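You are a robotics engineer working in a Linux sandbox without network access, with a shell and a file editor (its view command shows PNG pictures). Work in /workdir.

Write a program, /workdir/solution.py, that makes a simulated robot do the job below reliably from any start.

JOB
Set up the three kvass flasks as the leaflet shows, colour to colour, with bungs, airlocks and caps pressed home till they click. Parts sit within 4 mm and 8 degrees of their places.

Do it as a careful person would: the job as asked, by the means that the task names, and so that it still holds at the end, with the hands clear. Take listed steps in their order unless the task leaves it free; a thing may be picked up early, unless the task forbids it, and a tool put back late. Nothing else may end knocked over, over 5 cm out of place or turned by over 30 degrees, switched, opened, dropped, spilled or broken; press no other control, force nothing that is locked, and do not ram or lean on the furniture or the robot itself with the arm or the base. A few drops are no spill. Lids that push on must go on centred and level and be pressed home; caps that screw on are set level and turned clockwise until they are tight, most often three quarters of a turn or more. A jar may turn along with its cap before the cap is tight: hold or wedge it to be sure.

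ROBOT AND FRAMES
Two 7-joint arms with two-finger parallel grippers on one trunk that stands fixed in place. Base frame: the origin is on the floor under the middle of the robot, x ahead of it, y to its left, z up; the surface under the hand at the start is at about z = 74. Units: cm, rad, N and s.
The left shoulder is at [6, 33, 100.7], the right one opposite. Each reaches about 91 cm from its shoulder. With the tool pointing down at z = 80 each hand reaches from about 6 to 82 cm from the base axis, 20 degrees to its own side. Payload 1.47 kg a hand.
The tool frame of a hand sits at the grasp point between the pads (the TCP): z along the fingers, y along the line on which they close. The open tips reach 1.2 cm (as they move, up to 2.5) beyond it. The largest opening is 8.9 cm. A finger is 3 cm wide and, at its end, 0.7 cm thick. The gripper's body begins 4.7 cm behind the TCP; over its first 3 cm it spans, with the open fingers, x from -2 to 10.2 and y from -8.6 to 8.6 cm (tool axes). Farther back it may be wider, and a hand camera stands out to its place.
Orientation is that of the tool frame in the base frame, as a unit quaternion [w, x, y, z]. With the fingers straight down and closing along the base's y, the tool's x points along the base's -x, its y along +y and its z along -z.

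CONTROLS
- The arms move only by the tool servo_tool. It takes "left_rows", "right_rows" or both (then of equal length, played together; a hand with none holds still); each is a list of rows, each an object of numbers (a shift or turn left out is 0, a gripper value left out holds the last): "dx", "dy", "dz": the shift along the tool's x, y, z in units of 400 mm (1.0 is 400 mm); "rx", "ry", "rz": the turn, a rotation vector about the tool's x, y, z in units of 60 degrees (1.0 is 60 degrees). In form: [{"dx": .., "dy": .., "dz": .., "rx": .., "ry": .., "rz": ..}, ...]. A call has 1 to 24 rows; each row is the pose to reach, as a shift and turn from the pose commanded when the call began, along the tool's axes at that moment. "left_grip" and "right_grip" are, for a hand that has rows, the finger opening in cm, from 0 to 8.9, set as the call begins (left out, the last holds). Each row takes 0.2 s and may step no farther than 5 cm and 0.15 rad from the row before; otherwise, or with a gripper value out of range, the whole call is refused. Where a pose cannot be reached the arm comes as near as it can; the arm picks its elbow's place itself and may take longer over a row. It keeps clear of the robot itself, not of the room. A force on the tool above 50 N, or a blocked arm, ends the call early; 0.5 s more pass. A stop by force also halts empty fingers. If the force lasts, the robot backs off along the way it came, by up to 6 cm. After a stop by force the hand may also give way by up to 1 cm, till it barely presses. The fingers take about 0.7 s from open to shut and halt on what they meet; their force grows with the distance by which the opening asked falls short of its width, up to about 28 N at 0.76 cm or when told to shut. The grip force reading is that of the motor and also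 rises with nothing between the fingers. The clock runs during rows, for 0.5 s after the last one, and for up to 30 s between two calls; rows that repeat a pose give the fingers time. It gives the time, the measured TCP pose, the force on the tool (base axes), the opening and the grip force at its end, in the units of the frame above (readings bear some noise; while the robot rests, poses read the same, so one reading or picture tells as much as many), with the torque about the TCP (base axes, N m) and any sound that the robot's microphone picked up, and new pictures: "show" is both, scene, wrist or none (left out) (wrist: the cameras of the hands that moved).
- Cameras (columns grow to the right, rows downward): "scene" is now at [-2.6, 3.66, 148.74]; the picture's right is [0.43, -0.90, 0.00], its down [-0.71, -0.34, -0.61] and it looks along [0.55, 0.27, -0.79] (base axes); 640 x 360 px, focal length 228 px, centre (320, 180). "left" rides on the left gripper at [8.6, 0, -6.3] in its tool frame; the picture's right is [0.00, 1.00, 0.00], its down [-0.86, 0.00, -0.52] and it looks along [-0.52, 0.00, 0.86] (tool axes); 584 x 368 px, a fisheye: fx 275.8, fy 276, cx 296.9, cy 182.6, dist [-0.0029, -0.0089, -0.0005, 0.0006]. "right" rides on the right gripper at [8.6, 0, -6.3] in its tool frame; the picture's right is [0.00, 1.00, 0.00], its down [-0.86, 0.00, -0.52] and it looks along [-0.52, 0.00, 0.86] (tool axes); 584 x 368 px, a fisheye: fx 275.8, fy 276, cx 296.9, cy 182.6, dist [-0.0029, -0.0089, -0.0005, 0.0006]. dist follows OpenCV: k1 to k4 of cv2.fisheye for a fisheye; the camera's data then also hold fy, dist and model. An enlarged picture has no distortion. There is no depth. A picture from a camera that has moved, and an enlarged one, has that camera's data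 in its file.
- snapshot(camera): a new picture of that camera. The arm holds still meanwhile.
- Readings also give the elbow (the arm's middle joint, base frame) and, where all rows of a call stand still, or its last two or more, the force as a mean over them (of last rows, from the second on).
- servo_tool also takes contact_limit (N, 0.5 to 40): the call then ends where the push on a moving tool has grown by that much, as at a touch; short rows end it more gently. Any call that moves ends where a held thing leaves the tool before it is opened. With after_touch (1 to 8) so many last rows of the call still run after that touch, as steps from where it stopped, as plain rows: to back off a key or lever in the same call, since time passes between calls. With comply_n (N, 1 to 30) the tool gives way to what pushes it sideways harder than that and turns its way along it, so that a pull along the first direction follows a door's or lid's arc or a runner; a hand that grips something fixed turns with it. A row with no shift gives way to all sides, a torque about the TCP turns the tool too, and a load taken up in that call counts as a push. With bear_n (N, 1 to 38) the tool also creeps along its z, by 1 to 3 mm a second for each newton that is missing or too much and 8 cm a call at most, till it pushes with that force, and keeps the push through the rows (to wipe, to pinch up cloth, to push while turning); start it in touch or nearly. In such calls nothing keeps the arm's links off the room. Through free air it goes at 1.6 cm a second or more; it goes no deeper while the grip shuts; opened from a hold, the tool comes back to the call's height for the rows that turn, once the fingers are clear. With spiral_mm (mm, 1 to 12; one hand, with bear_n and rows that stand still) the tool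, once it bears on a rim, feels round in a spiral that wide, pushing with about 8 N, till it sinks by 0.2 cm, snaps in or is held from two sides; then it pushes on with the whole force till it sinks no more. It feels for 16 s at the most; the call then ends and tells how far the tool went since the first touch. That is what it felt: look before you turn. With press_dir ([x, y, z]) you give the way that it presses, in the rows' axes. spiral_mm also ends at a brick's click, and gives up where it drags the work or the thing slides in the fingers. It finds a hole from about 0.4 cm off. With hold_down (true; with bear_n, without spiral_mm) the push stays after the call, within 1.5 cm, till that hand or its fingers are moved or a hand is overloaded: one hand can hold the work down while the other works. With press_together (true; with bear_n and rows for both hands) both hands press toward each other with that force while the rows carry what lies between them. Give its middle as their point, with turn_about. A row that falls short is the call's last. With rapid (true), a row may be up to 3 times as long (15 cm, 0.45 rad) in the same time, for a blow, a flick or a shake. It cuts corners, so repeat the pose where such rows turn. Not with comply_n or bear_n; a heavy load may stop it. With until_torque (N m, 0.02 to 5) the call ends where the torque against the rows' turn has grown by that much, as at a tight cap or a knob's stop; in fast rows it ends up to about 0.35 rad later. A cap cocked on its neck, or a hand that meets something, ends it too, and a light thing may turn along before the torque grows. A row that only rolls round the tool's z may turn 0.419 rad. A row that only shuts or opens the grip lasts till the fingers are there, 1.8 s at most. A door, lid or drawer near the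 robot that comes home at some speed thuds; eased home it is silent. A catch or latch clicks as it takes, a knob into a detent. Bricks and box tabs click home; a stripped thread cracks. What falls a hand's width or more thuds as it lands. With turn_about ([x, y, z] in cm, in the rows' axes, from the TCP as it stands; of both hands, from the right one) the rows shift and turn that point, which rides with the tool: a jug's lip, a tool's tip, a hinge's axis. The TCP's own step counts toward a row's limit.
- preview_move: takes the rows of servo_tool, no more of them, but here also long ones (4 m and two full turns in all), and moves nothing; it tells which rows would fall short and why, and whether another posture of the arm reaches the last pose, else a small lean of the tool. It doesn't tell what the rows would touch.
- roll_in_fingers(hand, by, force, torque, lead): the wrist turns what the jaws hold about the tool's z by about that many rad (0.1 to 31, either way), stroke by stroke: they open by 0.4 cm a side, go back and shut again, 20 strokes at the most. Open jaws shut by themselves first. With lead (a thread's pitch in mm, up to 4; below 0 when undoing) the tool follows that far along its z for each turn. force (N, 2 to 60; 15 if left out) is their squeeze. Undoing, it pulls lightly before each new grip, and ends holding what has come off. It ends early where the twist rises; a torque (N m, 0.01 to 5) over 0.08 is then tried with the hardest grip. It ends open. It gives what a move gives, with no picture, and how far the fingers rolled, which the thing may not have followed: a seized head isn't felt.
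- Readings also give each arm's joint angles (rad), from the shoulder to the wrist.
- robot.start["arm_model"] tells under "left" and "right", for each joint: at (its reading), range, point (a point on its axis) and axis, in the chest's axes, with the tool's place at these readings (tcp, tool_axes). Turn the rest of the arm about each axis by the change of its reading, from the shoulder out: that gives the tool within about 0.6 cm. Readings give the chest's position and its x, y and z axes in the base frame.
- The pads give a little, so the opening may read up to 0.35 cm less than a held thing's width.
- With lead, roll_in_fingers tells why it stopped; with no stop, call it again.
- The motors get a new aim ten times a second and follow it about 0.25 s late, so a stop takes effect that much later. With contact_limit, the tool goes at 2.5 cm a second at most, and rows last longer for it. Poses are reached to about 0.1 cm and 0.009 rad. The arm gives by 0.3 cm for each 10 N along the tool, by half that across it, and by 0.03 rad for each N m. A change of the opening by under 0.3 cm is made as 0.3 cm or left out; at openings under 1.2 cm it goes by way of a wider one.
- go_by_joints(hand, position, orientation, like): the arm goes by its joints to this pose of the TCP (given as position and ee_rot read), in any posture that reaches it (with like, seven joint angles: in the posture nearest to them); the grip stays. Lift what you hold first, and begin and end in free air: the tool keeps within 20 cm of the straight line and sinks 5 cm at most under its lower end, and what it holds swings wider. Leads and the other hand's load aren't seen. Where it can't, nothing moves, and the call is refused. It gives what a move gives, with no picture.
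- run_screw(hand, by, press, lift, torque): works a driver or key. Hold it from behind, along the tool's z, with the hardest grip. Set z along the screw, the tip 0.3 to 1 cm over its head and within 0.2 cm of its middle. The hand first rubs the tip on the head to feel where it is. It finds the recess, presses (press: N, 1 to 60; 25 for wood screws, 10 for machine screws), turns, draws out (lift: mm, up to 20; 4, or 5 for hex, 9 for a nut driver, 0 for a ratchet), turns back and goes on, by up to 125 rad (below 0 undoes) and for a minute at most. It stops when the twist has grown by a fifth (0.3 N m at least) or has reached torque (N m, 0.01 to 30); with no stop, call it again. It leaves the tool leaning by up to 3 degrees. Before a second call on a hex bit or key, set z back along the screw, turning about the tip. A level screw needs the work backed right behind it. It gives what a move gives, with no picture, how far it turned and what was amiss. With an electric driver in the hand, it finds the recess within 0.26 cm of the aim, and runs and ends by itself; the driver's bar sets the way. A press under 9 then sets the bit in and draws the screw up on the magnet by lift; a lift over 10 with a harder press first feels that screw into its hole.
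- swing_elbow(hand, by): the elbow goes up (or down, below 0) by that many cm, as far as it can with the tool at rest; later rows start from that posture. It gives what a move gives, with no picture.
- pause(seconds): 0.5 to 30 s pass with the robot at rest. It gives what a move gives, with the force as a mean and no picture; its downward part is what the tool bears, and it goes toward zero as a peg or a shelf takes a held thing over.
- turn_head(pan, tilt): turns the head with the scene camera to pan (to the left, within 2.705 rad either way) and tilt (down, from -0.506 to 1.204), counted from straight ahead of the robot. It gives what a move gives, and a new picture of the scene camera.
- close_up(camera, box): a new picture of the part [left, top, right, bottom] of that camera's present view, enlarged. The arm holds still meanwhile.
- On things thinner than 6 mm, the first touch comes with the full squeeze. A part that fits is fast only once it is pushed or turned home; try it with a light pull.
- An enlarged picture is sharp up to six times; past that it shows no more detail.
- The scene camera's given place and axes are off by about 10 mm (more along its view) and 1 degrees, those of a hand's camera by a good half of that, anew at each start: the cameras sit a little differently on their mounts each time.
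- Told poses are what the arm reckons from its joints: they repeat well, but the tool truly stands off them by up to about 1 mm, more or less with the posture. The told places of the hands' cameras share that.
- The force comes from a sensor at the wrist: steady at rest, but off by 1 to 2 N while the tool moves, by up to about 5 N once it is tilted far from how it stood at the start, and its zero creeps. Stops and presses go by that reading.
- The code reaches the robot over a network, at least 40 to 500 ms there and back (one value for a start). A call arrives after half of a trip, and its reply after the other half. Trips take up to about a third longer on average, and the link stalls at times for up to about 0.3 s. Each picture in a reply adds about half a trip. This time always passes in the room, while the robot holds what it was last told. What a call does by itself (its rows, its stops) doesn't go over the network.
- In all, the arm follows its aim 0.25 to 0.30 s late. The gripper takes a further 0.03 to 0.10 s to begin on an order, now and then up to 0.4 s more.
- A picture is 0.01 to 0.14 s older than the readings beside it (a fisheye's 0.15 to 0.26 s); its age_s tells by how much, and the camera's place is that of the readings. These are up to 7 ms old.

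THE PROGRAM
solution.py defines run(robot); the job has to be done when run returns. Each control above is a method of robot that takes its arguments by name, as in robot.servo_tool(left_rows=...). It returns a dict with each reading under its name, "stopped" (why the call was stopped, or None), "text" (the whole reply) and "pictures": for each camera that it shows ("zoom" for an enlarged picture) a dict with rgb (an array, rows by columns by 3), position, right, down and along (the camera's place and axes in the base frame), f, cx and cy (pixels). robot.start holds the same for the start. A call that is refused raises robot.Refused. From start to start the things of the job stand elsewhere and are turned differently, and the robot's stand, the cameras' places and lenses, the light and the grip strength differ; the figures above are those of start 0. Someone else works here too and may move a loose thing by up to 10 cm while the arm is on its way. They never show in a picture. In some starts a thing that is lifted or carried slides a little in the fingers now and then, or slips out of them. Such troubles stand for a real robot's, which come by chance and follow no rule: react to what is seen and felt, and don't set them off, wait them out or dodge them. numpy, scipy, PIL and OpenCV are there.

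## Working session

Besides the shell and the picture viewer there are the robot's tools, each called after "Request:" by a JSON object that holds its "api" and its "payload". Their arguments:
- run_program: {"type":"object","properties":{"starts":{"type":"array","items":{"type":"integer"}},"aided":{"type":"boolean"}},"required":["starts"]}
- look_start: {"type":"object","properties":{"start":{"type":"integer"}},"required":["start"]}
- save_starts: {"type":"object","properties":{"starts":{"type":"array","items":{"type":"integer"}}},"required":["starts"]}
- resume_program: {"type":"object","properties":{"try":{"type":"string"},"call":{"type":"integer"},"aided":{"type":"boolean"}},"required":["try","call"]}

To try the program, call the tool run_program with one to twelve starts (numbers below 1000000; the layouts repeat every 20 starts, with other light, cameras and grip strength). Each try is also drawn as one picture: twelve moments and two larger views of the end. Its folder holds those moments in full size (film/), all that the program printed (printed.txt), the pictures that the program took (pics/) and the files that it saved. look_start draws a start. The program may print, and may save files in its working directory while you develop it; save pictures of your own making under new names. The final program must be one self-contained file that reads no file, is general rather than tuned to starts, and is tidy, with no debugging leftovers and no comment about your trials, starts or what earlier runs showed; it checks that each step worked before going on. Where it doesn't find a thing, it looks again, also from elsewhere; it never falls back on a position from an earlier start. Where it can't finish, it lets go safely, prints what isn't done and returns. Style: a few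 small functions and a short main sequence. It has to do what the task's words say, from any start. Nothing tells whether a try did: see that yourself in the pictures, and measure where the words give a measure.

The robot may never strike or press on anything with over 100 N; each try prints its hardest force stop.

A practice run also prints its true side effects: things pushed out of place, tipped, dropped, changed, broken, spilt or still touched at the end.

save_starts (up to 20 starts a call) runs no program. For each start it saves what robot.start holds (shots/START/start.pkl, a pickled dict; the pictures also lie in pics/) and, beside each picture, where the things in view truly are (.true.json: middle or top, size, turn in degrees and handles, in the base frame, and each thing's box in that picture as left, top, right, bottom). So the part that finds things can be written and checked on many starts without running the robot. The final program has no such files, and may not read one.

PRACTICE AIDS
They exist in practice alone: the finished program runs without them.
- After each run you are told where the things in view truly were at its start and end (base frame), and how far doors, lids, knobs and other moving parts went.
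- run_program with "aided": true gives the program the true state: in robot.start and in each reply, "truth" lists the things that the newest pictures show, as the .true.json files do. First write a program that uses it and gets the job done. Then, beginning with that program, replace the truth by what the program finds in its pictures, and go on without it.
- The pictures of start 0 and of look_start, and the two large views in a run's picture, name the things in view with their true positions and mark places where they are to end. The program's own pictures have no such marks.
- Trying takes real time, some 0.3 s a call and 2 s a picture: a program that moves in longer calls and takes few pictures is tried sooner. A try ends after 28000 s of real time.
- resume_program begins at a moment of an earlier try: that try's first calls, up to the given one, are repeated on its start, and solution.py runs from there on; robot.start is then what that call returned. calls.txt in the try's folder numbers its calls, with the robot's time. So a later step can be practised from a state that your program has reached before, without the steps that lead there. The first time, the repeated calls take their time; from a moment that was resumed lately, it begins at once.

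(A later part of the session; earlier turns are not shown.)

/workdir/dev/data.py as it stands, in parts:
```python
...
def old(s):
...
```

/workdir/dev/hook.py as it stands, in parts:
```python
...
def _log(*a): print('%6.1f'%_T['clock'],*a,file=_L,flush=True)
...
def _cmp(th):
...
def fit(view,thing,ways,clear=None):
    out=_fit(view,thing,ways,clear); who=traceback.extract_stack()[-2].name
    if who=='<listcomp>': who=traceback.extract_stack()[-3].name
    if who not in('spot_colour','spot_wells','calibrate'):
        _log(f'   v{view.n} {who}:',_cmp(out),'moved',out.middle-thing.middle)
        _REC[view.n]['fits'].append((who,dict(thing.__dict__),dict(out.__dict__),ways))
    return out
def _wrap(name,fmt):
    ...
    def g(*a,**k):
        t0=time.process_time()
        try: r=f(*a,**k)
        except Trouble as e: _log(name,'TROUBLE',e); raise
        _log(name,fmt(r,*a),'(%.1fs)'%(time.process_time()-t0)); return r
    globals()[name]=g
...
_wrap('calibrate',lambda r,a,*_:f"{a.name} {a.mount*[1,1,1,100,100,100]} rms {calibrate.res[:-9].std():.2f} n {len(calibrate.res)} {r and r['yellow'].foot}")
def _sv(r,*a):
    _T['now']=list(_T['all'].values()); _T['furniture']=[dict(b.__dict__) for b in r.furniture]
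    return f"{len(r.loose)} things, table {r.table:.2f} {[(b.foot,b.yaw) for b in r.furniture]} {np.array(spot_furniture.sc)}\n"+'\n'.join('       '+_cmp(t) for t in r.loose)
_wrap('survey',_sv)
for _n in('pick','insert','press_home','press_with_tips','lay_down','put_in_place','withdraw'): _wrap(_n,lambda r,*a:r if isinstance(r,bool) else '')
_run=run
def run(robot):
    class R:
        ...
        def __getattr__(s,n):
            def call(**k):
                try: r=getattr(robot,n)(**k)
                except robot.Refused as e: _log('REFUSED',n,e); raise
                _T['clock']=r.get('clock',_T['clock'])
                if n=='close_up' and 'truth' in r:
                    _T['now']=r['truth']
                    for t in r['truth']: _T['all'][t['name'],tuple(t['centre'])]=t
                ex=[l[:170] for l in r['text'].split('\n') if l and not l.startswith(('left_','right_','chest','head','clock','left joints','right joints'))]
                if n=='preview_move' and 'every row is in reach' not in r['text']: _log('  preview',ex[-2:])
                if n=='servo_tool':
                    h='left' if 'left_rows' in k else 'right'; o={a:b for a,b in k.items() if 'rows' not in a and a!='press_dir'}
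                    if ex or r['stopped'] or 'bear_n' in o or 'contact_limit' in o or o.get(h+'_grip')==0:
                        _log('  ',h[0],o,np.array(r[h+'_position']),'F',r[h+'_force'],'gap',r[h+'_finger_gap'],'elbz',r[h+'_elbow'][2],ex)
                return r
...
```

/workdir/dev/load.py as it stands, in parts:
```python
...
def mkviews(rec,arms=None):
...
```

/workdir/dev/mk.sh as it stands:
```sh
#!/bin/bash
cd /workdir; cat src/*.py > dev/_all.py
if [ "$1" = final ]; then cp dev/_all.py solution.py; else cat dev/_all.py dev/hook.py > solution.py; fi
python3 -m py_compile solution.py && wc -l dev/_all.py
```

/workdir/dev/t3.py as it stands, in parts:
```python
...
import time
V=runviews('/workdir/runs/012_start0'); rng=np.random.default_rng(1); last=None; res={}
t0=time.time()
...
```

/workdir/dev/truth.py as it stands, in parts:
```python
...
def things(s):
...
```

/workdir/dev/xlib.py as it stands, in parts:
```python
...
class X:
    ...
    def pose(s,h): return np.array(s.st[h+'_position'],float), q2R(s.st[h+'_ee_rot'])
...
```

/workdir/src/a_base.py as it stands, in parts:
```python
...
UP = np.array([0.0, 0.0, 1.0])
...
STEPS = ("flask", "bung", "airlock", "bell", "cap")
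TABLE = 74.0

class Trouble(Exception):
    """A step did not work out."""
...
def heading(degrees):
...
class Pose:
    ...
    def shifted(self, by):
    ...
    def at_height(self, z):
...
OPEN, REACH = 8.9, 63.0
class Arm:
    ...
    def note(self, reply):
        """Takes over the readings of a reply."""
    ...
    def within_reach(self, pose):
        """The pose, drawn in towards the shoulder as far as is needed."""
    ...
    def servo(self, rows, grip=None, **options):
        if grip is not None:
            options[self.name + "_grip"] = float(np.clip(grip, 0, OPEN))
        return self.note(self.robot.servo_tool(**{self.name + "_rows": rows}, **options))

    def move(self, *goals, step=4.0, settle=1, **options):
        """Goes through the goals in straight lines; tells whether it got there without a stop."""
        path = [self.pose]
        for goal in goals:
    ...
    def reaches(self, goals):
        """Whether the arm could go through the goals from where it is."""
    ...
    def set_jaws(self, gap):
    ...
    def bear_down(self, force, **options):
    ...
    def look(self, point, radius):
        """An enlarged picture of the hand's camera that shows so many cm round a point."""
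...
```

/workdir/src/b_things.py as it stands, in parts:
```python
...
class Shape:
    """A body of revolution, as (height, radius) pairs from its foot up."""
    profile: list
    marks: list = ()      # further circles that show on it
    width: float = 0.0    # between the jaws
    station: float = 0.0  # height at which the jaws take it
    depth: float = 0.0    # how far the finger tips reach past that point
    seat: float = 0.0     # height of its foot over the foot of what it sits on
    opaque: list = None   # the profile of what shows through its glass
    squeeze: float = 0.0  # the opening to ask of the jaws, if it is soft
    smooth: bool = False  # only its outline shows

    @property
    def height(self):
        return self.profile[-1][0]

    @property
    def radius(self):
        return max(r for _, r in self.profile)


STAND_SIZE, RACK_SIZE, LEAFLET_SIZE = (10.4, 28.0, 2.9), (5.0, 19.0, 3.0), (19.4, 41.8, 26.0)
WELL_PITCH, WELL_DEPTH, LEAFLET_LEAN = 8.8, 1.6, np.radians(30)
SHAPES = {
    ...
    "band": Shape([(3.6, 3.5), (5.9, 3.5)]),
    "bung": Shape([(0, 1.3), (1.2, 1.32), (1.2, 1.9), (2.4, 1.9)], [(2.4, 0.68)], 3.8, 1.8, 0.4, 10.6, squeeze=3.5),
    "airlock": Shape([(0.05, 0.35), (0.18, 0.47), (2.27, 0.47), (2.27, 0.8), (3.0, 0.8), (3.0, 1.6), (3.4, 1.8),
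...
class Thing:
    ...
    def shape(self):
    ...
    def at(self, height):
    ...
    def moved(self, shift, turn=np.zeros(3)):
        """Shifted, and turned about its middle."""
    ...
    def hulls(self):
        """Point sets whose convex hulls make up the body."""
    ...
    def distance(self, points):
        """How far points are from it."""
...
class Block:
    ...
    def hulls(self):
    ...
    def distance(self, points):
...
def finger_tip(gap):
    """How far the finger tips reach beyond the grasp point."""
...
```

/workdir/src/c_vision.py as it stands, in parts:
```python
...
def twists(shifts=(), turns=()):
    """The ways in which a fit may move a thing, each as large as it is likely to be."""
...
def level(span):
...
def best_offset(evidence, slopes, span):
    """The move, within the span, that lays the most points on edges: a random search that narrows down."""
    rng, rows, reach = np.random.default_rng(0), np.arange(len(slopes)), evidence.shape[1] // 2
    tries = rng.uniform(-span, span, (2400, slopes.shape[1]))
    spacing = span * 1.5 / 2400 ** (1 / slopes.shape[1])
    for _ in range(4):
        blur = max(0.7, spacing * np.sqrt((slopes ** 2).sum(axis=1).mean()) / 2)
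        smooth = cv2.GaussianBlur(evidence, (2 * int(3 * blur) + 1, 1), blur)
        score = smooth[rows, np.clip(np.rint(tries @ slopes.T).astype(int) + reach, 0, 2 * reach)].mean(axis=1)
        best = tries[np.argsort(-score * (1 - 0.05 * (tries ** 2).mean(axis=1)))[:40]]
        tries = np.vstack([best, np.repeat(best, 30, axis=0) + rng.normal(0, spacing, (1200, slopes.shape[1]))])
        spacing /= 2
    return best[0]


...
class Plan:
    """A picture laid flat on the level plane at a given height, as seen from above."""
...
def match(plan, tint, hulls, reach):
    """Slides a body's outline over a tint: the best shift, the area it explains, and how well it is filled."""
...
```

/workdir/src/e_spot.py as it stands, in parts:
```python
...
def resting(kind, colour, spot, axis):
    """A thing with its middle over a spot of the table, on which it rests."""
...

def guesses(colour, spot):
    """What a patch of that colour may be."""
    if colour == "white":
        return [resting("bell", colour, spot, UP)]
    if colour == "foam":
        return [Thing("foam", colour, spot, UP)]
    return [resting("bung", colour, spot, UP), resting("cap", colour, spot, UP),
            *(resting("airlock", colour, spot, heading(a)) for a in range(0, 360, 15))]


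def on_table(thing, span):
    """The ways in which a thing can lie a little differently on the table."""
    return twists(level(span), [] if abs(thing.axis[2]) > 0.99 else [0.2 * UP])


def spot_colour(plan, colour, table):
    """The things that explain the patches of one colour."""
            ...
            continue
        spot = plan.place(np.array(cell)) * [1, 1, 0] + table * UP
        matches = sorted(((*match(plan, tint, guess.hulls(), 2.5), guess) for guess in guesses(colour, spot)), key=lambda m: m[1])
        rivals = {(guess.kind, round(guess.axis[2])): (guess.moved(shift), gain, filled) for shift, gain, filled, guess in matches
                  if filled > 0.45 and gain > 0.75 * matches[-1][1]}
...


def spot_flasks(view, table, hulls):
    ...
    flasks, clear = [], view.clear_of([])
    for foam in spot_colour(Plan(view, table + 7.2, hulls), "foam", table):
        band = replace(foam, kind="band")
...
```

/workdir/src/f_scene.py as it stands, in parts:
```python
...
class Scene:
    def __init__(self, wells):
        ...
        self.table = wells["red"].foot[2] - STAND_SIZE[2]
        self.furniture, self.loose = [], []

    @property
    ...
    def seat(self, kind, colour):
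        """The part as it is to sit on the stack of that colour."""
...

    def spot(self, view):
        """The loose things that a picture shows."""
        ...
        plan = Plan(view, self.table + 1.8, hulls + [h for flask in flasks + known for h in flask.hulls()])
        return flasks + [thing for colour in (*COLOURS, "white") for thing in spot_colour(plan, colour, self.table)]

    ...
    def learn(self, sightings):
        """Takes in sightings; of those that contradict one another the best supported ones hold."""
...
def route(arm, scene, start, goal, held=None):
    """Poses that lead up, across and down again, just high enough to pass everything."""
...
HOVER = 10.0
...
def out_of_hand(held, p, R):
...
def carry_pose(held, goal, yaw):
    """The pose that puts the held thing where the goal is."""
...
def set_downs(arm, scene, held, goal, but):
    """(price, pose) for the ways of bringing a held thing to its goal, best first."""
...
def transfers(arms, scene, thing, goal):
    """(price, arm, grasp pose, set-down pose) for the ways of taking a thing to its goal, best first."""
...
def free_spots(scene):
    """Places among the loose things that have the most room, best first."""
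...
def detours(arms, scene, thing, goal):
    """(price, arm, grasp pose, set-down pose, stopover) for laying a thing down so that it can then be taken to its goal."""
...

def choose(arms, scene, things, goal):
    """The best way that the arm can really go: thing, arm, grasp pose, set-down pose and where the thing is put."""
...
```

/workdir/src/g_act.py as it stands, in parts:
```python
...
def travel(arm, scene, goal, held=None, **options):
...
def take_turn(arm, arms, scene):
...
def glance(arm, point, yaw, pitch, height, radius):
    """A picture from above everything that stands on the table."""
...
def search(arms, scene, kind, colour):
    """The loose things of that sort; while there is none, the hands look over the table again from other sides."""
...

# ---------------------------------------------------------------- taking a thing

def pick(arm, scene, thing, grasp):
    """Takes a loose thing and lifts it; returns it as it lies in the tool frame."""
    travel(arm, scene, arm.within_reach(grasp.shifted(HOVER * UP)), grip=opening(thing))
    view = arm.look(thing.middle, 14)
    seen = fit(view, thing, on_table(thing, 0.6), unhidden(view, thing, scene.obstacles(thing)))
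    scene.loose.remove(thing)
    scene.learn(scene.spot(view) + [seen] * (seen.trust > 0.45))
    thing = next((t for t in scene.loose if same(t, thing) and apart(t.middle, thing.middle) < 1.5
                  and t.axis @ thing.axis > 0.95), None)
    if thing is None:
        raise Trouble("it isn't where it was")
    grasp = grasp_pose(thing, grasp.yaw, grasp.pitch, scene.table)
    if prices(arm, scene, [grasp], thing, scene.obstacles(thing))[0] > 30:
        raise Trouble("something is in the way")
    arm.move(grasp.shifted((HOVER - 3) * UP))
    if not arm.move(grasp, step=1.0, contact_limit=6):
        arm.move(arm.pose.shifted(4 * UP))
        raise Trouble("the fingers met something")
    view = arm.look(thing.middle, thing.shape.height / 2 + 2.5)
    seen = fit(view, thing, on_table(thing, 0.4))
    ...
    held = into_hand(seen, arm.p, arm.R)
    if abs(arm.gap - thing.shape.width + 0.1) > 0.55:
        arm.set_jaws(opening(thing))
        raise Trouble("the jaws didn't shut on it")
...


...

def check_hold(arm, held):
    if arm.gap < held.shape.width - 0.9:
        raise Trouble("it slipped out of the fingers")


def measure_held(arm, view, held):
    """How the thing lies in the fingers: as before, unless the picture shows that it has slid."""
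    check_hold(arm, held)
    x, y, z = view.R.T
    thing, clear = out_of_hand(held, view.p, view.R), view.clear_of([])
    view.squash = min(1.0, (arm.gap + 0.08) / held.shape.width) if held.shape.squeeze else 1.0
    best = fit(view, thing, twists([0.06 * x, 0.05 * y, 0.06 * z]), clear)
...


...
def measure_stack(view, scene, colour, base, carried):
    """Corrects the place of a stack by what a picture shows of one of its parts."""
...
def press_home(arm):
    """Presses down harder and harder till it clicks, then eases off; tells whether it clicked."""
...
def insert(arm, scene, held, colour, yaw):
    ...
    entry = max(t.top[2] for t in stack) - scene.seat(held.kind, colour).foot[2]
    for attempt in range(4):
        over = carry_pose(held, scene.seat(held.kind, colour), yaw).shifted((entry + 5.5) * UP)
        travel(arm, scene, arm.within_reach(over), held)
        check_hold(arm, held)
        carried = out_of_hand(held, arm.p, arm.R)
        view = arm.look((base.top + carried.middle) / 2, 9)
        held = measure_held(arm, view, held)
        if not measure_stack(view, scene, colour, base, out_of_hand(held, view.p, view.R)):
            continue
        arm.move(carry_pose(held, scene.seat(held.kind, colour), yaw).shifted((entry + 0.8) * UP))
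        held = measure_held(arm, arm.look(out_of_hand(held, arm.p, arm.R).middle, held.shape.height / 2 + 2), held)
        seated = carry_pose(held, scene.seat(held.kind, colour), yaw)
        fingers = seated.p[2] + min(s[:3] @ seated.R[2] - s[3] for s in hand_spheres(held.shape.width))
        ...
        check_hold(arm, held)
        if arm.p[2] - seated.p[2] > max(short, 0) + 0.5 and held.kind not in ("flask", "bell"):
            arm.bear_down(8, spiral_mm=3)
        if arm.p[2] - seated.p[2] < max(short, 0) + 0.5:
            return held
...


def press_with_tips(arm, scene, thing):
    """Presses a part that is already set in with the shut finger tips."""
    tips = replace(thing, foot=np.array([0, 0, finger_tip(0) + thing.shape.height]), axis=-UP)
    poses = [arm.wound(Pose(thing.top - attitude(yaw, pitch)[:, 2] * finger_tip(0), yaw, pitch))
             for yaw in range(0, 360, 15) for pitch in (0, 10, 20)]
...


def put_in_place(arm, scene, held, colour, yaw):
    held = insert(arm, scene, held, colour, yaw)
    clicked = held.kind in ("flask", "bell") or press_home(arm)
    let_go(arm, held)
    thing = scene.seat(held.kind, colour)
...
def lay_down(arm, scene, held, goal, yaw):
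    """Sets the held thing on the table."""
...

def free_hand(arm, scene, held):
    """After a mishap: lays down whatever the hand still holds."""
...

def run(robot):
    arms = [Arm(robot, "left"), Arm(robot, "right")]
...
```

```bash
cd /workdir && python3 - <<'E'
def sub(path,a,b):
    s=open(path).read(); assert s.count(a)==1,(path,a); open(path,'w').write(s.replace(a,b))
def between(path,a,b,new):
    s=open(path).read(); i=s.index(a); j=s.index(b,i) if b else len(s); open(path,'w').write(s[:i]+new+s[j:])
A,B,C,D,E,F,G=['src/'+n for n in 'a_base.py b_things.py c_vision.py d_stand.py e_spot.py f_scene.py g_act.py'.split()]
sub(B,'    squeeze: float = 0.0  # the opening to ask of the jaws, if it is soft\n','    soft: bool = False    # the jaws squash it\n')
sub(B,'squeeze=3.5','soft=True')
sub(G,'if held.shape.squeeze else','if held.shape.soft else')
sub(A,'''        return self.note(self.robot.servo_tool(**{self.name + "_rows": rows}, **options))
''','''        try:
            return self.note(self.robot.servo_tool(**{self.name + "_rows": rows}, **options))
        except self.robot.Refused as refusal:
            raise Trouble(f"a move was refused ({refusal})") from refusal
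''')
# ---- spotting
between(E,'def guesses(','def on_table','')
sub(E,'def spot_colour(plan, colour, table):','def spot_colour(plan, colour, guesses):')
sub(E,'''        spot = plan.place(np.array(cell)) * [1, 1, 0] + table * UP
        matches = sorted(((*match(plan, tint, guess.hulls(), 2.5), guess) for guess in guesses(colour, spot)), key=lambda m: m[1])
''','''        sight = plan.place(np.array(cell)) - plan.eye
        placed = [g.moved(plan.eye + sight * (g.middle - plan.eye)[2] / sight[2] - g.middle)
                  for g in guesses(colour, plan.eye + sight)]
        matches = sorted(((*match(plan, tint, guess.hulls(), 2.5), guess) for guess in placed), key=lambda m: m[1])
''')
sub(E,'''spot_colour(Plan(view, table + 7.2, hulls), "foam", table):''','''spot_colour(Plan(view, table + 7.2, hulls), "foam", lambda *_: [Thing("foam", "foam", table * UP, UP)]):''')
sub(E,'''    return twists(level(span), [] if abs(thing.axis[2]) > 0.99 else [0.2 * UP])
''','''    if thing.kind == "airlock" and thing.upright:
        return twists(level(span), level(0.05))
    return twists(level(span), [] if abs(thing.axis[2]) > 0.99 else [0.2 * UP])
''')
sub(F,'''        self.furniture, self.loose = [], []
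''','''        self.furniture, self.loose, self.fallen = [], [], set()
''')
sub(F,'''    def spot(self, view):''','''    def guesses(self, colour, near):
        """What a patch of that colour near a point may be."""
        spot, lying, found = self.table * UP, [heading(a) for a in range(0, 360, 15)], []
        for kind in ("bell",) if colour == "white" else ("bung", "airlock", "cap"):
            axes = lying if kind == "airlock" else [UP, -UP, *lying] if (kind, colour) in self.fallen else [UP]
            found += [resting(kind, colour, spot, axis) for axis in axes]
        if colour != "white" and any(not f.lean and f.distance(near) < 7 for f in self.furniture):
            found.append(Thing("airlock", colour, spot + IN_RACK * UP, UP))
        return found

    def spot(self, view):''')
sub(F,'spot_colour(plan, colour, self.table)]','spot_colour(plan, colour, self.guesses)]')
sub(B,'WELL_PITCH, WELL_DEPTH, LEAFLET_LEAN = 8.8, 1.6, np.radians(30)','WELL_PITCH, WELL_DEPTH, IN_RACK, LEAFLET_LEAN = 8.8, 1.6, 0.55, np.radians(30)')
# ---- choosing
s=open(F).read(); i=s.index('def choose('); open(F,'w').write(s[:i].rstrip()+'\n')
sub(G,'''# ---------------------------------------------------------------- taking a thing
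''','''# ---------------------------------------------------------------- taking a thing

def choose(arms, scene, things, goal):
    """The best way that an arm can really go: thing, arm, grasp pose, set-down pose and where the thing is put."""
    ways = [(*way, goal, thing) for thing in things for way in transfers(arms, scene, thing, goal)]
    for direct_only in (True, False):
        if not direct_only:
            ways += [(*way, thing) for thing in things[:2] for way in detours(arms, scene, thing, goal)]
        ways.sort(key=lambda way: way[0])
        for _ in range(12):
            if not ways or direct_only and ways[0][0] > 7:
                break
            _, arm, grasp, put, place, thing = ways.pop(0)
            take_turn(arm, arms, scene)
            high = [arm.within_reach(q.at_height(put.p[2] + HOVER)) for q in (grasp, put)]
            way = [*route(arm, scene, arm.pose, grasp.shifted(HOVER * UP)), grasp, high[0]]
            if arm.reaches([*way[:1], *way[1:-4][::3], *way[-4:], high[1], put]):
                return thing, arm, grasp, put, place
    raise Trouble("no way to take it there")

''')
sub(G,'''    if abs(arm.gap - thing.shape.width + 0.1) > 0.55:
''','''    if not -0.4 - 0.7 * thing.shape.soft < arm.gap - thing.shape.width < 0.35:
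''')
sub(G,'''    scene.loose.remove(thing)
    arm.move(arm.pose.shifted(4 * UP))
''','''    scene.loose.remove(thing)
    arm.move(arm.pose.shifted(4 * UP))
''')
sub(G,'''def check_hold(arm, held):
    if arm.gap < held.shape.width - 0.9:
''','''def holds(arm, held):
    return 0.6 * held.shape.width < arm.gap < held.shape.width + 0.5


def check_hold(arm, held):
    if not holds(arm, held):
''')
sub(G,'''    for attempt in range(4):
        over = carry_pose(held, scene.seat(held.kind, colour), yaw).shifted((entry + 5.5) * UP)
        travel(arm, scene, arm.within_reach(over), held)
        check_hold(arm, held)
        carried = out_of_hand(held, arm.p, arm.R)
        view = arm.look((base.top + carried.middle) / 2, 9)
        held = measure_held(arm, view, held)
        if not measure_stack(view, scene, colour, base, out_of_hand(held, view.p, view.R)):
            continue
        arm.move(carry_pose(held, scene.seat(held.kind, colour), yaw).shifted((entry + 0.8) * UP))
        held = measure_held(arm, arm.look(out_of_hand(held, arm.p, arm.R).middle, held.shape.height / 2 + 2), held)
''','''    for _ in range(4):
        over = carry_pose(held, scene.seat(held.kind, colour), yaw).shifted((entry + 5.5) * UP)
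        travel(arm, scene, arm.within_reach(over), held)
        held = measure_held(arm, held)
        if not measure_stack(arm.look(base.at(0.7 * base.shape.height), 7), scene, colour, base, out_of_hand(held, arm.p, arm.R)):
            continue
        arm.move(carry_pose(held, scene.seat(held.kind, colour), yaw).shifted((entry + 1.0) * UP))
        held = measure_held(arm, held)
''')
sub(G,'''        if arm.p[2] - seated.p[2] > max(short, 0) + 0.5 and held.kind not in ("flask", "bell"):
            arm.bear_down(8, spiral_mm=3)
''','''        for options in ({}, {"spiral_mm": 3}) * (held.kind in CLICKING):
            if arm.p[2] - seated.p[2] > 0.5:
                arm.bear_down(8, **options)
''')
sub(A,'TABLE = 74.0','CLICKING = ("bung", "airlock", "cap")\nTABLE = 74.0')
sub(G,'''def measure_held(arm, view, held):
    """How the thing lies in the fingers: as before, unless the picture shows that it has slid."""
    check_hold(arm, held)
''','''def measure_held(arm, held):
    """How the thing lies in the fingers: as before, unless a picture shows that it has slid."""
    view = arm.look(out_of_hand(held, arm.p, arm.R).at(0.55 * held.shape.height), held.shape.height / 2 + 2.5)
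    check_hold(arm, held)
''')
sub(G,'''    tips = replace(thing, foot=np.array([0, 0, finger_tip(0) + thing.shape.height]), axis=-UP)
''','')
sub(G,'''    clicked = held.kind in ("flask", "bell") or press_home(arm)
''','''    clicked = held.kind not in CLICKING or ("snap" in arm.sounds if held.shape.soft else press_home(arm))
''')
sub(G,'''    held = measure_held(arm, arm.look(out_of_hand(held, arm.p, arm.R).middle, held.shape.height / 2 + 2), held)
    arm.move(carry_pose(held, goal, yaw)''','''    held = measure_held(arm, held)
    arm.move(carry_pose(held, goal, yaw)''')
between(G,'def free_hand(','def run(','''def recover(arm, scene, held):
    """After a mishap: lays down what the hand still holds, or else looks where it fell."""
    if holds(arm, held):
        axes = [heading(a) for a in range(0, 360, 30)] if held.kind == "airlock" else [UP]
        goals = [resting(held.kind, held.colour, spot, axis) for spot in free_spots(scene) for axis in axes]
        (_, pose), goal = min(((set_downs(arm, scene, held, goal, [])[0], goal) for goal in goals), key=lambda w: w[0][0])
        return lay_down(arm, scene, held, goal, pose.yaw)
    scene.fallen.add((held.kind, held.colour))
    below = np.r_[arm.p[:2], scene.table]
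    arm.move(arm.within_reach(arm.pose.at_height(scene.table + 31)))
    arm.set_jaws(OPEN)
    views = [glance(arm, below, yaw, -12, scene.table + 31, 20) for yaw in (30, 110)]
    scene.learn([thing for view in views for thing in scene.spot(view)])


def install(arms, scene, kind, colour):
    """Brings one part to its place, trying afresh after each mishap; returns what went wrong, or None."""
    trouble = "it was laid down too often"
    for _ in range(8):
        try:
            goal = scene.seat(kind, colour)
            thing, arm, grasp, put, place = choose(arms, scene, search(arms, scene, kind, goal.colour), goal)
            held = pick(arm, scene, thing, grasp)
            try:
                check_hold(arm, held)
                if place is goal:
                    return put_in_place(arm, scene, held, colour, put.yaw)
                lay_down(arm, scene, held, place, put.yaw)
            except Trouble:
                recover(arm, scene, held)
                raise
        except Trouble as mishap:
            trouble = str(mishap)
            print(f"{colour} {kind}: {trouble}")
    return trouble


''')
E
sed -i "s/'put_in_place','withdraw')/'put_in_place','recover')/" dev/hook.py
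python3 - <<'E'
p='/workdir/dev/hook.py'; s=open(p).read()
s=s.replace("""    if who not in('spot_colour','spot_wells','calibrate'):
        _log(""","""    if who not in('spot_colour','spot_wells','calibrate'):
        if who!='measure_held': _log(""")
s=s.replace("def _sv(r,*a):","""def _mh(r,arm,h):
    t=out_of_hand(r,arm.p,arm.R); return f"v{len(_REC)-1} {_cmp(t)} slid {r.middle-h.middle} {np.degrees(np.arccos(np.clip(r.axis@h.axis,-1,1))):.0f}deg gap {arm.gap}"
_wrap('measure_held',_mh)
def _sv(r,*a):""")
s=s.replace("_log(name,fmt(r,*a),'(%.1fs)'%(time.process_time()-t0)); return r","_log(name,fmt(r,*a)); return r")
s=s.replace("r['text'].split('\\n') if l","r['text'].replace('; the commanded pose is now the measured one','').replace('the force on the tool changed by as much as was asked','touch').split('\\n') if l")
open(p,'w').write(s)
E
dev/mk.sh; cat > dev/t4.py <<'E'
from load import *
for s in (1,):
    rec,T=old(s); V,arms=mkviews(rec)
    print(len(V))
E
grep -n "def \|import" dev/t*.py | head -0; ls dev
```

```text
1232 dev/_all.py
_all.py
c1.py
cal.pkl
cal1.py
cal2.py
col.py
data.py
e1.py
e2.py
e3.py
e4.py
e5.py
e6.py
fk.py
flask.py
hook.py
layouts.png
load.py
m.png
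m2.png
meas1.py
meas2.py
meas3.py
meas4.py
mk.sh
mont.py
scenes.png
show.py
t1.py
t2.py
t3.py
t4.py
t5.py
truth.py
xlib.py
```

```bash
cd /workdir && cat > dev/sum.py <<'E'
import sys,re,glob
# sum.py RUNPREFIX : anomalies only
for d in sorted(glob.glob('/workdir/runs/'+sys.argv[1]+'*')):
    L=open(d+'/log.txt').read().split('\n'); out=[]; cur=''; shown=None
    for l in L:
        t=l[:6]; b=l[7:].strip(); bad=False
        if b.startswith('choose =='):
            cur=t+' '+re.sub(r'\s+',' ',b[10:]); bad='DETOUR' in b
            if bad: b=''
        m=re.search(r'ERR \[(.*?)\]',b); tr=re.search(r' tr ([\d.]+)',b)
        if l.startswith('       ') and m and not l[:6].strip():
            e=[float(x) for x in m.group(1).split()]; bad=max(map(abs,e))>.6
        elif m:
            e=[float(x) for x in m.group(1).split()]; bad|=max(map(abs,e))>.3
        if tr and float(tr.group(1))<.4 and l[:6].strip(): bad=True
        m=re.search(r'slid \[(.*?)\] (\d+)deg',b)
        if m: bad|=max(abs(float(x)) for x in m.group(1).split())>.25 or int(m.group(2))>2
        if b.startswith('survey'): bad=' 15 things' not in b or b.count('array')!=2
        if b.startswith('calibrate'): bad=float(re.search(r'rms ([\d.]+)',b).group(1))>.35 or 'None' in b
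        bad|=any(k in b for k in('TROUBLE','REFUSED','Error','spiral','press_home False','preview','thud','left the tool','fall short','blocked','above 50'))
        bad|='stopped' in b and 'touch' not in b
        if b.startswith(('put_in_place TROUBLE',)) and out and 'TROUBLE' in out[-1]: bad=False
        if bad:
            if cur!=shown and cur: out.append('  # '+cur); shown=cur
            if b: out.append(t+' '+re.sub(r'\s+',' ',re.sub(r'elbz [\d.]+','',b))[:int(sys.argv[2]) if len(sys.argv)>2 else 170])
    print('=====',d.split('/')[-1],L[-2][:6] if len(L)>1 else ''); print('\n'.join(out[:int(sys.argv[3]) if len(sys.argv)>3 else 30]))
E
python3 dev/sum.py 012 | head -5; grep -c "" solution.py
```

```text
===== 012_start0  905.8
  #   93.5 red flask left grasp [30.72 39.91 86.29] y90 p0 put [45.43 19.07 87.59] y45 p0 (0.5s)
 121.4 l {} [30.63 39.74 90.31] F [-0.1, -0.6, -0.6] gap 0.0 ['stopped in row 3 (left hand): the held thing left the tool; the commanded pose is now the measured one']
 125.2 insert TROUBLE it slipped out of the fingers
  #  139.9 red flask left grasp [29.71 39.77 86.29] y90 p0 put [45.43 19.07 87.59] y45 p0 (0.4s)
1302
```

Request:
{"api": "run_program", "payload": {"starts": [1,2,3,4], "aided": true}}

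```text
start 1: the program ran to its end; ended at 772 s after 526 calls; force stops 0; side effects: none; picture: runs/013_start1/film.png
truly, at the start (base frame, cm): flask stand middle [52.0, 2.7, 75.4], turned -92.0 degrees; red kvass flask middle [45.0, 25.1, 79.9], turned -54.0 degrees; float bell middle [55.1, 22.2, 75.7], turned -117.0 degrees; yellow kvass flask middle [69.4, 30.7, 79.9], turned -52.0 degrees; float bell middle [42.2, 6.3, 75.7], turned -33.0 degrees; blue kvass flask middle [33.0, 30.3, 79.9], turned 100.0 degrees; float bell middle [64.4, -3.3, 75.7], turned 79.0 degrees; red bung middle [56.0, -18.3, 75.2], turned -114.0 degrees; red airlock middle [46.7, -17.9, 75.8], turned -145.0 degrees; red dust cap middle [40.2, -30.9, 75.2], turned 179.0 degrees; yellow bung middle [60.6, -33.5, 75.2], turned -81.0 degrees; yellow airlock middle [59.8, -25.8, 78.3], turned 137.0 degrees; yellow dust cap middle [39.9, 0.5, 75.2], turned 24.0 degrees; blue bung middle [52.6, -26.9, 75.2], turned 174.0 degrees; blue airlock middle [33.4, -11.8, 75.8], turned -95.0 degrees; blue dust cap middle [32.7, 2.7, 75.2], turned 4.0 degrees
truly, at the end (base frame, cm): flask stand middle [52.0, 2.7, 75.4], turned -92.0 degrees; red kvass flask middle [52.5, 11.5, 81.2], turned -69.0 degrees; float bell middle [52.1, 2.8, 92.4], turned -118.0 degrees; yellow kvass flask middle [52.1, 2.9, 81.2], turned -100.0 degrees; float bell middle [52.5, 11.4, 92.4], turned -17.0 degrees; blue kvass flask middle [51.7, -6.0, 81.2], turned 70.0 degrees; float bell middle [51.6, -6.0, 92.4], turned 95.0 degrees; red bung middle [52.5, 11.5, 87.1], turned 152.0 degrees; red airlock middle [52.5, 11.5, 89.9], turned 162.0 degrees; red dust cap middle [52.5, 11.5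, 93.6], turned -90.0 degrees; yellow bung middle [52.1, 2.9, 87.1], turned -51.0 degrees; yellow airlock middle [52.1, 2.9, 89.9], turned 166.0 degrees; yellow dust cap middle [52.1, 2.9, 93.6], turned 24.0 degrees; blue bung middle [51.7, -6.0, 87.1], turned -154.0 degrees; blue airlock middle [51.7, -6.0, 89.9], turned -151.0 degrees; blue dust cap middle [51.7, -6.0, 93.6], turned -26.0 degrees
blue bung: it is gone from between the fingers
blue bung: it isn't where it was
All three flasks are set up.

start 2: the program ran to its end; ended at 948 s after 514 calls; force stops 0; side effects: none; picture: runs/013_start2/film.png
truly, at the start (base frame, cm): flask stand middle [56.0, 14.6, 75.4], turned -87.0 degrees; red kvass flask middle [54.2, 35.7, 79.9], turned -84.0 degrees; float bell middle [56.2, 45.7, 75.7], turned 100.0 degrees; yellow kvass flask middle [71.9, 39.0, 79.9], turned 142.0 degrees; float bell middle [38.2, 28.0, 75.7], turned 101.0 degrees; blue kvass flask middle [43.4, 43.5, 79.9], turned -70.0 degrees; float bell middle [44.3, 32.2, 75.7], turned 34.0 degrees; red bung middle [37.9, -15.8, 75.2], turned -128.0 degrees; red airlock middle [44.4, 3.0, 75.8], turned -77.0 degrees; red dust cap middle [45.0, -19.1, 75.2], turned 60.0 degrees; yellow bung middle [68.6, 5.9, 75.2], turned -176.0 degrees; yellow airlock middle [53.4, -10.6, 75.8], turned -122.0 degrees; yellow dust cap middle [42.5, 20.4, 75.2], turned -125.0 degrees; blue bung middle [36.2, 3.3, 75.2], turned -154.0 degrees; blue airlock middle [53.5, -22.9, 75.8], turned -21.0 degrees; blue dust cap middle [41.4, 11.8, 75.2], turned -157.0 degrees
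truly, at the end (base frame, cm): flask stand middle [56.0, 14.6, 75.4], turned -87.0 degrees; red kvass flask middle [55.6, 23.4, 81.2], turned -98.0 degrees; float bell middle [55.6, 23.3, 92.4], turned 73.0 degrees; yellow kvass flask middle [56.1, 14.5, 81.2], turned 127.0 degrees; float bell middle [56.5, 5.8, 92.4], turned 85.0 degrees; blue kvass flask middle [56.5, 5.7, 81.2], turned -114.0 degrees; float bell middle [56.1, 14.5, 92.4], turned 5.0 degrees; red bung middle [55.6, 23.4, 87.1], turned -83.0 degrees; red airlock middle [55.6, 23.4, 89.9], turned -136.0 degrees; red dust cap middle [55.6, 23.4, 93.6], turned 100.0 degrees; yellow bung middle [56.1, 14.5, 87.1], turned 93.0 degrees; yellow airlock middle [56.1, 14.5, 89.9], turned -149.0 degrees; yellow dust cap middle [56.1, 14.5, 93.6], turned -124.0 degrees; blue bung middle [56.5, 5.7, 87.1], turned -139.0 degrees; blue airlock middle [56.5, 5.7, 89.9], turned -123.0 degrees; blue dust cap middle [56.5, 5.7, 93.6], turned -156.0 degrees
red cap: it is gone from between the fingers
red cap: it isn't where it was
All three flasks are set up.

start 3: the program ran to its end; ended at 775 s after 506 calls; force stops 0; side effects: none; picture: runs/013_start3/film.png
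truly, at the start (base frame, cm): flask stand middle [58.1, 10.5, 75.4], turned -85.0 degrees; red kvass flask middle [58.4, 32.4, 79.9], turned -128.0 degrees; float bell middle [43.0, 22.3, 75.7], turned 51.0 degrees; yellow kvass flask middle [73.1, 22.5, 79.9], turned 80.0 degrees; float bell middle [72.1, 36.8, 75.7], turned 167.0 degrees; blue kvass flask middle [47.0, 34.4, 79.9], turned -44.0 degrees; float bell middle [68.8, 12.3, 75.7], turned -6.0 degrees; red bung middle [41.8, -19.4, 75.2], turned 141.0 degrees; red airlock middle [50.0, -14.8, 75.8], turned -110.0 degrees; red dust cap middle [49.4, -22.7, 75.2], turned 33.0 degrees; yellow bung middle [65.6, -13.9, 75.2], turned -81.0 degrees; yellow airlock middle [57.4, -26.1, 75.8], turned -3.0 degrees; yellow dust cap middle [46.9, 1.2, 75.2], turned 151.0 degrees; blue bung middle [42.1, -12.3, 75.2], turned -176.0 degrees; blue airlock middle [58.3, -11.8, 75.8], turned -35.0 degrees; blue dust cap middle [71.4, 2.2, 75.2], turned 106.0 degrees
truly, at the end (base frame, cm): flask stand middle [58.2, 10.5, 75.4], turned -85.0 degrees; red kvass flask middle [57.5, 19.3, 81.2], turned -144.0 degrees; float bell middle [57.5, 19.3, 92.4], turned 48.0 degrees; yellow kvass flask middle [58.3, 10.4, 81.2], turned 93.0 degrees; float bell middle [58.3, 10.4, 92.4], turned 138.0 degrees; blue kvass flask middle [59.1, 1.7, 81.2], turned -74.0 degrees; float bell middle [59.0, 1.6, 92.4], turned -10.0 degrees; red bung middle [57.5, 19.3, 87.1], turned -174.0 degrees; red airlock middle [57.5, 19.3, 89.9], turned -135.0 degrees; red dust cap middle [57.5, 19.3, 93.6], turned 109.0 degrees; yellow bung middle [58.3, 10.4, 87.1], turned -160.0 degrees; yellow airlock middle [58.3, 10.4, 89.9], turned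 -124.0 degrees; yellow dust cap middle [58.3, 10.4, 93.6], turned 166.0 degrees; blue bung middle [59.1, 1.7, 87.1], turned -148.0 degrees; blue airlock middle [59.1, 1.7, 89.9], turned -134.0 degrees; blue dust cap middle [59.1, 1.7, 93.6], turned 46.0 degrees
All three flasks are set up.

start 4: the program ran to its end; ended at 1489 s after 819 calls; force stops 0; side effects: none; picture: runs/013_start4/film.png
truly, at the start (base frame, cm): flask stand middle [45.5, 8.0, 75.4], turned -90.0 degrees; red kvass flask middle [33.2, 17.4, 79.9], turned 44.0 degrees; float bell middle [54.9, 9.4, 75.7], turned -22.0 degrees; yellow kvass flask middle [52.2, 35.7, 79.9], turned -42.0 degrees; float bell middle [60.9, 35.8, 75.7], turned -128.0 degrees; blue kvass flask middle [33.3, 39.0, 79.9], turned 179.0 degrees; float bell middle [54.8, 4.2, 75.7], turned -71.0 degrees; red bung middle [53.3, -27.5, 75.2], turned 160.0 degrees; red airlock middle [25.2, -16.7, 75.8], turned -112.0 degrees; red dust cap middle [41.8, -22.1, 75.2], turned 93.0 degrees; yellow bung middle [31.9, 5.5, 75.2], turned -59.0 degrees; yellow airlock middle [40.8, -14.0, 75.8], turned -14.0 degrees; yellow dust cap middle [32.0, -27.9, 75.2], turned 30.0 degrees; blue bung middle [50.2, -14.5, 75.2], turned 147.0 degrees; blue airlock middle [33.6, -5.7, 75.8], turned -180.0 degrees; blue dust cap middle [27.9, -5.7, 75.2], turned 92.0 degrees
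truly, at the end (base frame, cm): flask stand middle [45.6, 8.1, 75.4], turned -90.0 degrees; red kvass flask middle [45.6, 16.9, 81.2], turned 45.0 degrees; float bell middle [45.5, -0.9, 92.4], turned -127.0 degrees; yellow kvass flask middle [45.5, 8.2, 81.2], turned -72.0 degrees; float bell middle [45.5, 17.0, 92.4], turned -159.0 degrees; blue kvass flask middle [45.6, -0.9, 81.2], turned 119.0 degrees; float bell middle [54.8, 4.2, 75.7], turned -71.0 degrees; red bung middle [45.6, 16.9, 87.1], turned -152.0 degrees; red airlock middle [45.6, 16.9, 89.9], turned 176.0 degrees; red dust cap middle [45.6, 16.9, 93.6], turned 122.0 degrees; yellow bung middle [45.5, 8.2, 87.1], turned -76.0 degrees; yellow airlock middle [29.6, 16.6, 75.8], turned 90.0 degrees; yellow dust cap middle [32.0, -27.9, 75.2], turned 30.0 degrees; blue bung middle [45.6, -0.9, 87.1], turned 165.0 degrees; blue airlock middle [45.6, -0.9, 89.9], turned 161.0 degrees; blue dust cap middle [45.6, -0.9, 93.6], turned 106.0 degrees
yellow airlock: it won't go in
yellow airlock: it won't go in
yellow airlock: it won't go in
yellow airlock: it isn't where it was
yellow airlock: it won't go in
yellow airlock: it won't go in
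yellow airlock: it isn't where it was
yellow airlock: it won't go in
Not done: the yellow flask, from its airlock on (it won't go in).
```

```bash
cd /workdir; python3 dev/sum.py 013 150 26
```

```text
===== 013_start1  765.4
  #  320.6 blue bung right grasp [ 52.72 -26.91 77.79] y-45 p0 put [51.58 -6. 89.69] y-45 p0
 331.7 v44 pick: blue bung [ 52.78 -27.33 75.18] tilt 0.0 tr 0.13 ERR [-4.62 3.87 -0.02] truetilt 0 moved [ 0.11 -0.44 0. ]
 331.7 pick TROUBLE it is gone from between the fingers
  #  331.7 blue bung right grasp [ 52.68 -26.89 77.79] y-45 p0 put [51.58 -6. 89.69] y-45 p0
 336.4 v45 pick: blue bung [ 53.5 -27.59 75.18] tilt 0.0 tr 0.13 ERR [-3.9 3.61 -0.02] truetilt 0 moved [ 0.83 -0.69 0. ]
 336.4 pick TROUBLE it isn't where it was
  #  644.0 red cap right grasp [ 40.08 -30.58 76.94] y-75 p15 put [52. 11.42 95.34] y15 p15
 667.3 measure_held v90 red cap [ 52.36 11.49 100.78] tilt 3.4 tr 0.98 ERR [ 0.06 -0.01 -0.02] truetilt 4 slid [0.02 0.05 0.01] 3deg gap 4.16
===== 013_start2  939.2
  #  440.6 red airlock left grasp [45.35 3.9 77.06] y42 p-15 put [54.73 22.65 91.36] y45 p75
 469.8 v52 measure_stack: red bung [55.48 23.35 87.13] tilt 0.0 tr 0.33 ERR [-0.22 -0.15 0.03] truetilt 0 moved [-0.11 -0.17 0. ]
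 497.9 l {'bear_n': 8, 'spiral_mm': 3} [54.66 22.51 91.28] F [1.8, -0.7, 4.1] gap 3.57 ['the left tool went since the first touch: [-0.03, 0.09, -0.02]']
 508.2 v54 put_in_place: red airlock [55.55 23.51 89.93] tilt 0.0 tr 0.37 ERR [-0.05 0.11 0.03] truetilt 0 moved [0.07 0.16 0. ]
  #  764.1 red cap left grasp [ 45. -19.08 76.99] y15 p0 put [55.5 23.35 95.39] y60 p0
 779.4 v86 pick: red cap [ 45.26 -19.42 75.23] tilt 0.0 tr 0.06 ERR [ 8.86 -1.32 0.03] truetilt 0 moved [ 0.29 -0.31 0. ]
 779.4 pick TROUBLE it is gone from between the fingers
  #  779.4 red cap left grasp [ 44.97 -19.11 76.99] y15 p0 put [55.5 23.35 95.39] y60 p0
 786.0 v87 pick: red cap [ 45.27 -18.59 75.23] tilt 0.0 tr 0.01 ERR [ 8.87 -0.49 0.03] truetilt 0 moved [0.3 0.51 0. ]
 786.0 pick TROUBLE it isn't where it was
===== 013_start3  766.8
  #  207.2 red bung left grasp [ 41.79 -19.64 77.89] y15 p0 put [57.4 19.25 89.79] y60 p0
 231.6 measure_held v33 red bung [57.5 19.08 94.02] tilt 0.2 tr 0.88 ERR [-0. -0.02 0.32] truetilt 0 slid [ 0.18 -0.03 -0.21] 0deg gap 3.36
  #  308.1 blue bung left grasp [ 42.19 -12.29 77.89] y15 p0 put [58.99 1.76 89.79] y45 p0
 330.0 measure_held v45 blue bung [58.74 1.56 94.06] tilt 0.2 tr 0.93 ERR [ 0.04 -0.04 0.36] truetilt 1 slid [ 0.23 -0.04 -0.21] 0deg gap 3.32
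 334.3 measure_held v47 blue bung [58.95 1.8 89.45] tilt 0.3 tr 0.91 ERR [-0.05 -0. 0.35] truetilt 0 slid [ 0.02 0.04 -0.05] 0deg gap 3.72
  #  357.8 red airlock left grasp [ 48.05 -14.07 77.07] y160 p-45 put [56.92 18.36 92.27] y60 p45
 385.9 measure_held v51 red airlock [57.61 19.53 98.23] tilt 4.6 tr 0.79 ERR [-0.09 -0.17 0.13] truetilt 4 slid [-0.47 0. -0.26] 4deg gap 3.48
  #  403.9 yellow airlock left grasp [ 57.41 -24.02 77.07] y87 p-45 put [57.34 9.66 92.27] y45 p45
 455.8 l {'bear_n': 8, 'spiral_mm': 3} [57.73 9.59 92.5 ] F [-4.7, 0.6, 8.8] gap 3.52 ['the left tool went since the first touch: [0.19, 0.04, 0.04]']
  #  465.4 blue airlock left grasp [ 58.89 -10.62 77.11] y60 p-15 put [58.19 1.01 91.41] y45 p75
 519.1 l {'bear_n': 8, 'spiral_mm': 3} [58.41 0.79 91.71] F [-6.7, -0.5, 11.0] gap 3.56 ['the left tool went since the first touch: [0.13, 0.01, 0.02]']
  #  634.9 red cap left grasp [ 48.8 -22.68 77.05] y-15 p15 put [57.23 18.88 95.45] y60 p15
 651.1 v86 pick: red cap [ 49.6 -22.81 75.28] tilt 0.0 tr 0.37 ERR [ 0.2 -0.11 0.08] truetilt 0 moved [ 0.21 -0.06 0. ]
 662.6 measure_held v87 red cap [ 57.1 18.87 101.17] tilt 0.3 tr 1.00 ERR [-0.1 -0.13 0.27] truetilt 0 slid [ 0.3 0.01 -0.34] 0deg gap 4.2
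  #  681.5 yellow cap left grasp [46.91 1.33 77.04] y30 p0 put [58.24 10.41 95.44] y45 p0
 703.7 measure_held v93 yellow cap [ 58.1 10.27 101.11] tilt 0.2 tr 0.99 ERR [ 0. -0.03 0.31] truetilt 0 slid [ 0.17 0.01 -0.2 ] 0deg gap 4.28
 708.2 measure_held v95 yellow cap [58.21 10.45 96.41] tilt 0.2 tr 0.99 ERR [-0.09 -0.05 0.31] truetilt 0 slid [ 0.01 0. -0.01] 0deg gap 4.28
  #  720.9 blue cap left grasp [71.1 2.29 77.05] y150 p-15 put [59.03 2.15 95.45] y90 p-15
 747.3 measure_held v99 blue cap [ 59.04 1.76 101.3 ] tilt 4.5 tr 0.98 ERR [-0.06 0.06 0.3 ] truetilt 4 slid [ 0.18 0.02 -0.37] 4deg gap 4.2
 751.8 measure_held v101 blue cap [59.07 1.69 96.42] tilt 0.3 tr 0.99 ERR [-0.03 -0.01 0.32] truetilt 1 slid [ 0.01 0. -0.01] 0deg gap 4.2
===== 013_start4 1481.8
  87.7 calibrate right [ 0.79 0.53 -0.95 -0.46 -1.54 -1.52] rms 0.48 n 57 [45.64 8.09 76.74]
  #  263.4 red bung right grasp [ 53.36 -27.01 77.71] y-60 p15 put [45. 16.92 89.61] y-15 p15
 277.7 v38 pick: red bung [ 53.31 -27.09 75.17] tilt 0.0 tr 0.49 ERR [ 0.01 0.41 -0.03] truetilt 0 moved [-0.14 0.18 0. ]
 290.0 measure_held v39 red bung [45.97 16.85 93.56] tilt 0.2 tr 0.91 ERR [ 0.07 0.15 -0.24] truetilt 1 slid [-0.34 0.11 0.33] 0deg gap 3.2
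  #  376.9 blue bung right grasp [ 50.36 -14.52 77.78] y-45 p0 put [45.58 -0.81 89.68] y-30 p0
 388.9 v50 pick: blue bung [ 50.24 -14.16 75.17] tilt 0.0 tr 0.53 ERR [ 0.04 0.34 -0.03] truetilt 0 moved [-0.06 0.11 0. ]
  #  430.2 red airlock right grasp [ 27.56 -17.41 76.95] y-22 p-45 put [44.38 17.25 92.15] y-15 p45
 454.8 measure_held v57 red airlock [45.76 17.07 97.6 ] tilt 1.9 tr 0.78 ERR [ 0.26 0.07 -0.4 ] truetilt 0 slid [-0.12 0.14 0.14] 2deg gap 3.52
 461.7 measure_held v59 red airlock [45.49 16.89 93.02] tilt 0.1 tr 0.75 ERR [ 0.19 0.09 -0.38] truetilt 2 slid [-0. -0. -0.] 0deg gap 3.52
 485.6 r {'bear_n': 8, 'spiral_mm': 3} [44.54 17.34 92.07] F [-2.5, -1.4, 8.5] gap 3.52 ['the right tool went since the first touch: [0.14, 0.22, 0.03]']
 497.8 v60 put_in_place: red airlock [45.34 17.14 89.87] tilt 0.0 tr 0.38 ERR [-0.16 0.24 -0.03] truetilt 0 moved [-0.18 0.18 0. ]
  #  497.8 yellow airlock right grasp [ 40.41 -15.07 77. ] y-114 p-15 put [44.28 8.22 91.3 ] y0 p75
 506.6 v61 pick: yellow airlock [ 41.18 -13.82 75.77] tilt 90.0 tr 0.53 ERR [ 0.38 0.18 -0.03] truetilt 90 moved [ 0.19 -0.05 0. ]
 513.9 v62 pick: yellow airlock [ 41.24 -13.8 75.77] tilt 90.0 tr 0.62 ERR [ 0.44 0.2 -0.03] truetilt 90 moved [0.06 0.01 0. ]
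 528.7 measure_held v63 yellow airlock [45.76 8.36 97.62] tilt 0.1 tr 0.86 ERR [ 0.36 0.06 -0.28] truetilt 0 slid [-0.22 0.13 0.19] 0deg gap 3.56
 530.6 v64 measure_stack: yellow bung [45.15 8.04 87.07] tilt 0.0 tr 0.38 ERR [-0.35 -0.06 -0.03] truetilt 0 moved [-0.36 -0.19 0. ]
 533.9 measure_held v65 yellow airlock [45.15 8.02 93.1 ] tilt 0.3 tr 0.88 ERR [ 0.35 0.02 -0.3 ] truetilt 0 slid [-0. -0. 0.] 0deg gap 3.56
 555.9 r {'bear_n': 8, 'spiral_mm': 3} [43.77 8.14 93.13] F [-3.5, -1.4, 9.0] gap 3.56 ['the right tool went since the first touch: [0.11, 0.18, 0.03]']
 559.7 measure_held v66 yellow airlock [45.2 7.94 97.6 ] tilt 0.1 tr 0.89 ERR [ 0.4 0.04 -0.3 ] truetilt 0 slid [-0.01 0. 0.01] 0deg gap 3.56
 561.6 v67 measure_stack: yellow bung [45.13 7.99 87.07] tilt 0.0 tr 0.24 ERR [-0.37 -0.11 -0.03] truetilt 0 moved [-0.02 -0.04 0. ]
 564.7 measure_held v68 yellow airlock [45.08 8.06 97.56] tilt 0.1 tr 0.83 ERR [ 0.38 0.06 -0.24] truetilt 0 slid [ 0. -0. -0.] 0deg gap 3.56
 566.6 v69 measure_stack: yellow bung [45.17 8.03 87.07] tilt 0.0 tr 0.25 ERR [-0.33 -0.07 -0.03] truetilt 0 moved [ 0.02 -0.01 0. ]
 569.6 measure_held v70 yellow airlock [45.18 8.07 97.57] tilt 0.1 tr 0.86 ERR [ 0.38 0.07 -0.23] truetilt 0 slid [ 0. 0. -0.] 0deg gap 3.56
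 571.6 v71 measure_stack: yellow bung [45.19 8.04 87.07] tilt 0.0 tr 0.27 ERR [-0.31 -0.06 -0.03] truetilt 0 moved [ 0.04 -0. 0. ]
 576.1 measure_held v72 yellow airlock [45.13 7.98 93.09] tilt 0.1 tr 0.87 ERR [ 0.33 0.08 -0.31] truetilt 0 slid [-0. -0. 0.] 0deg gap 3.56
 598.2 r {'bear_n': 8, 'spiral_mm': 3} [43.78 8. 93.1 ] F [-2.5, 2.5, 6.3] gap 3.56 ['the right tool went since the first touch: [0.07, 0.0, 0.01]']
```

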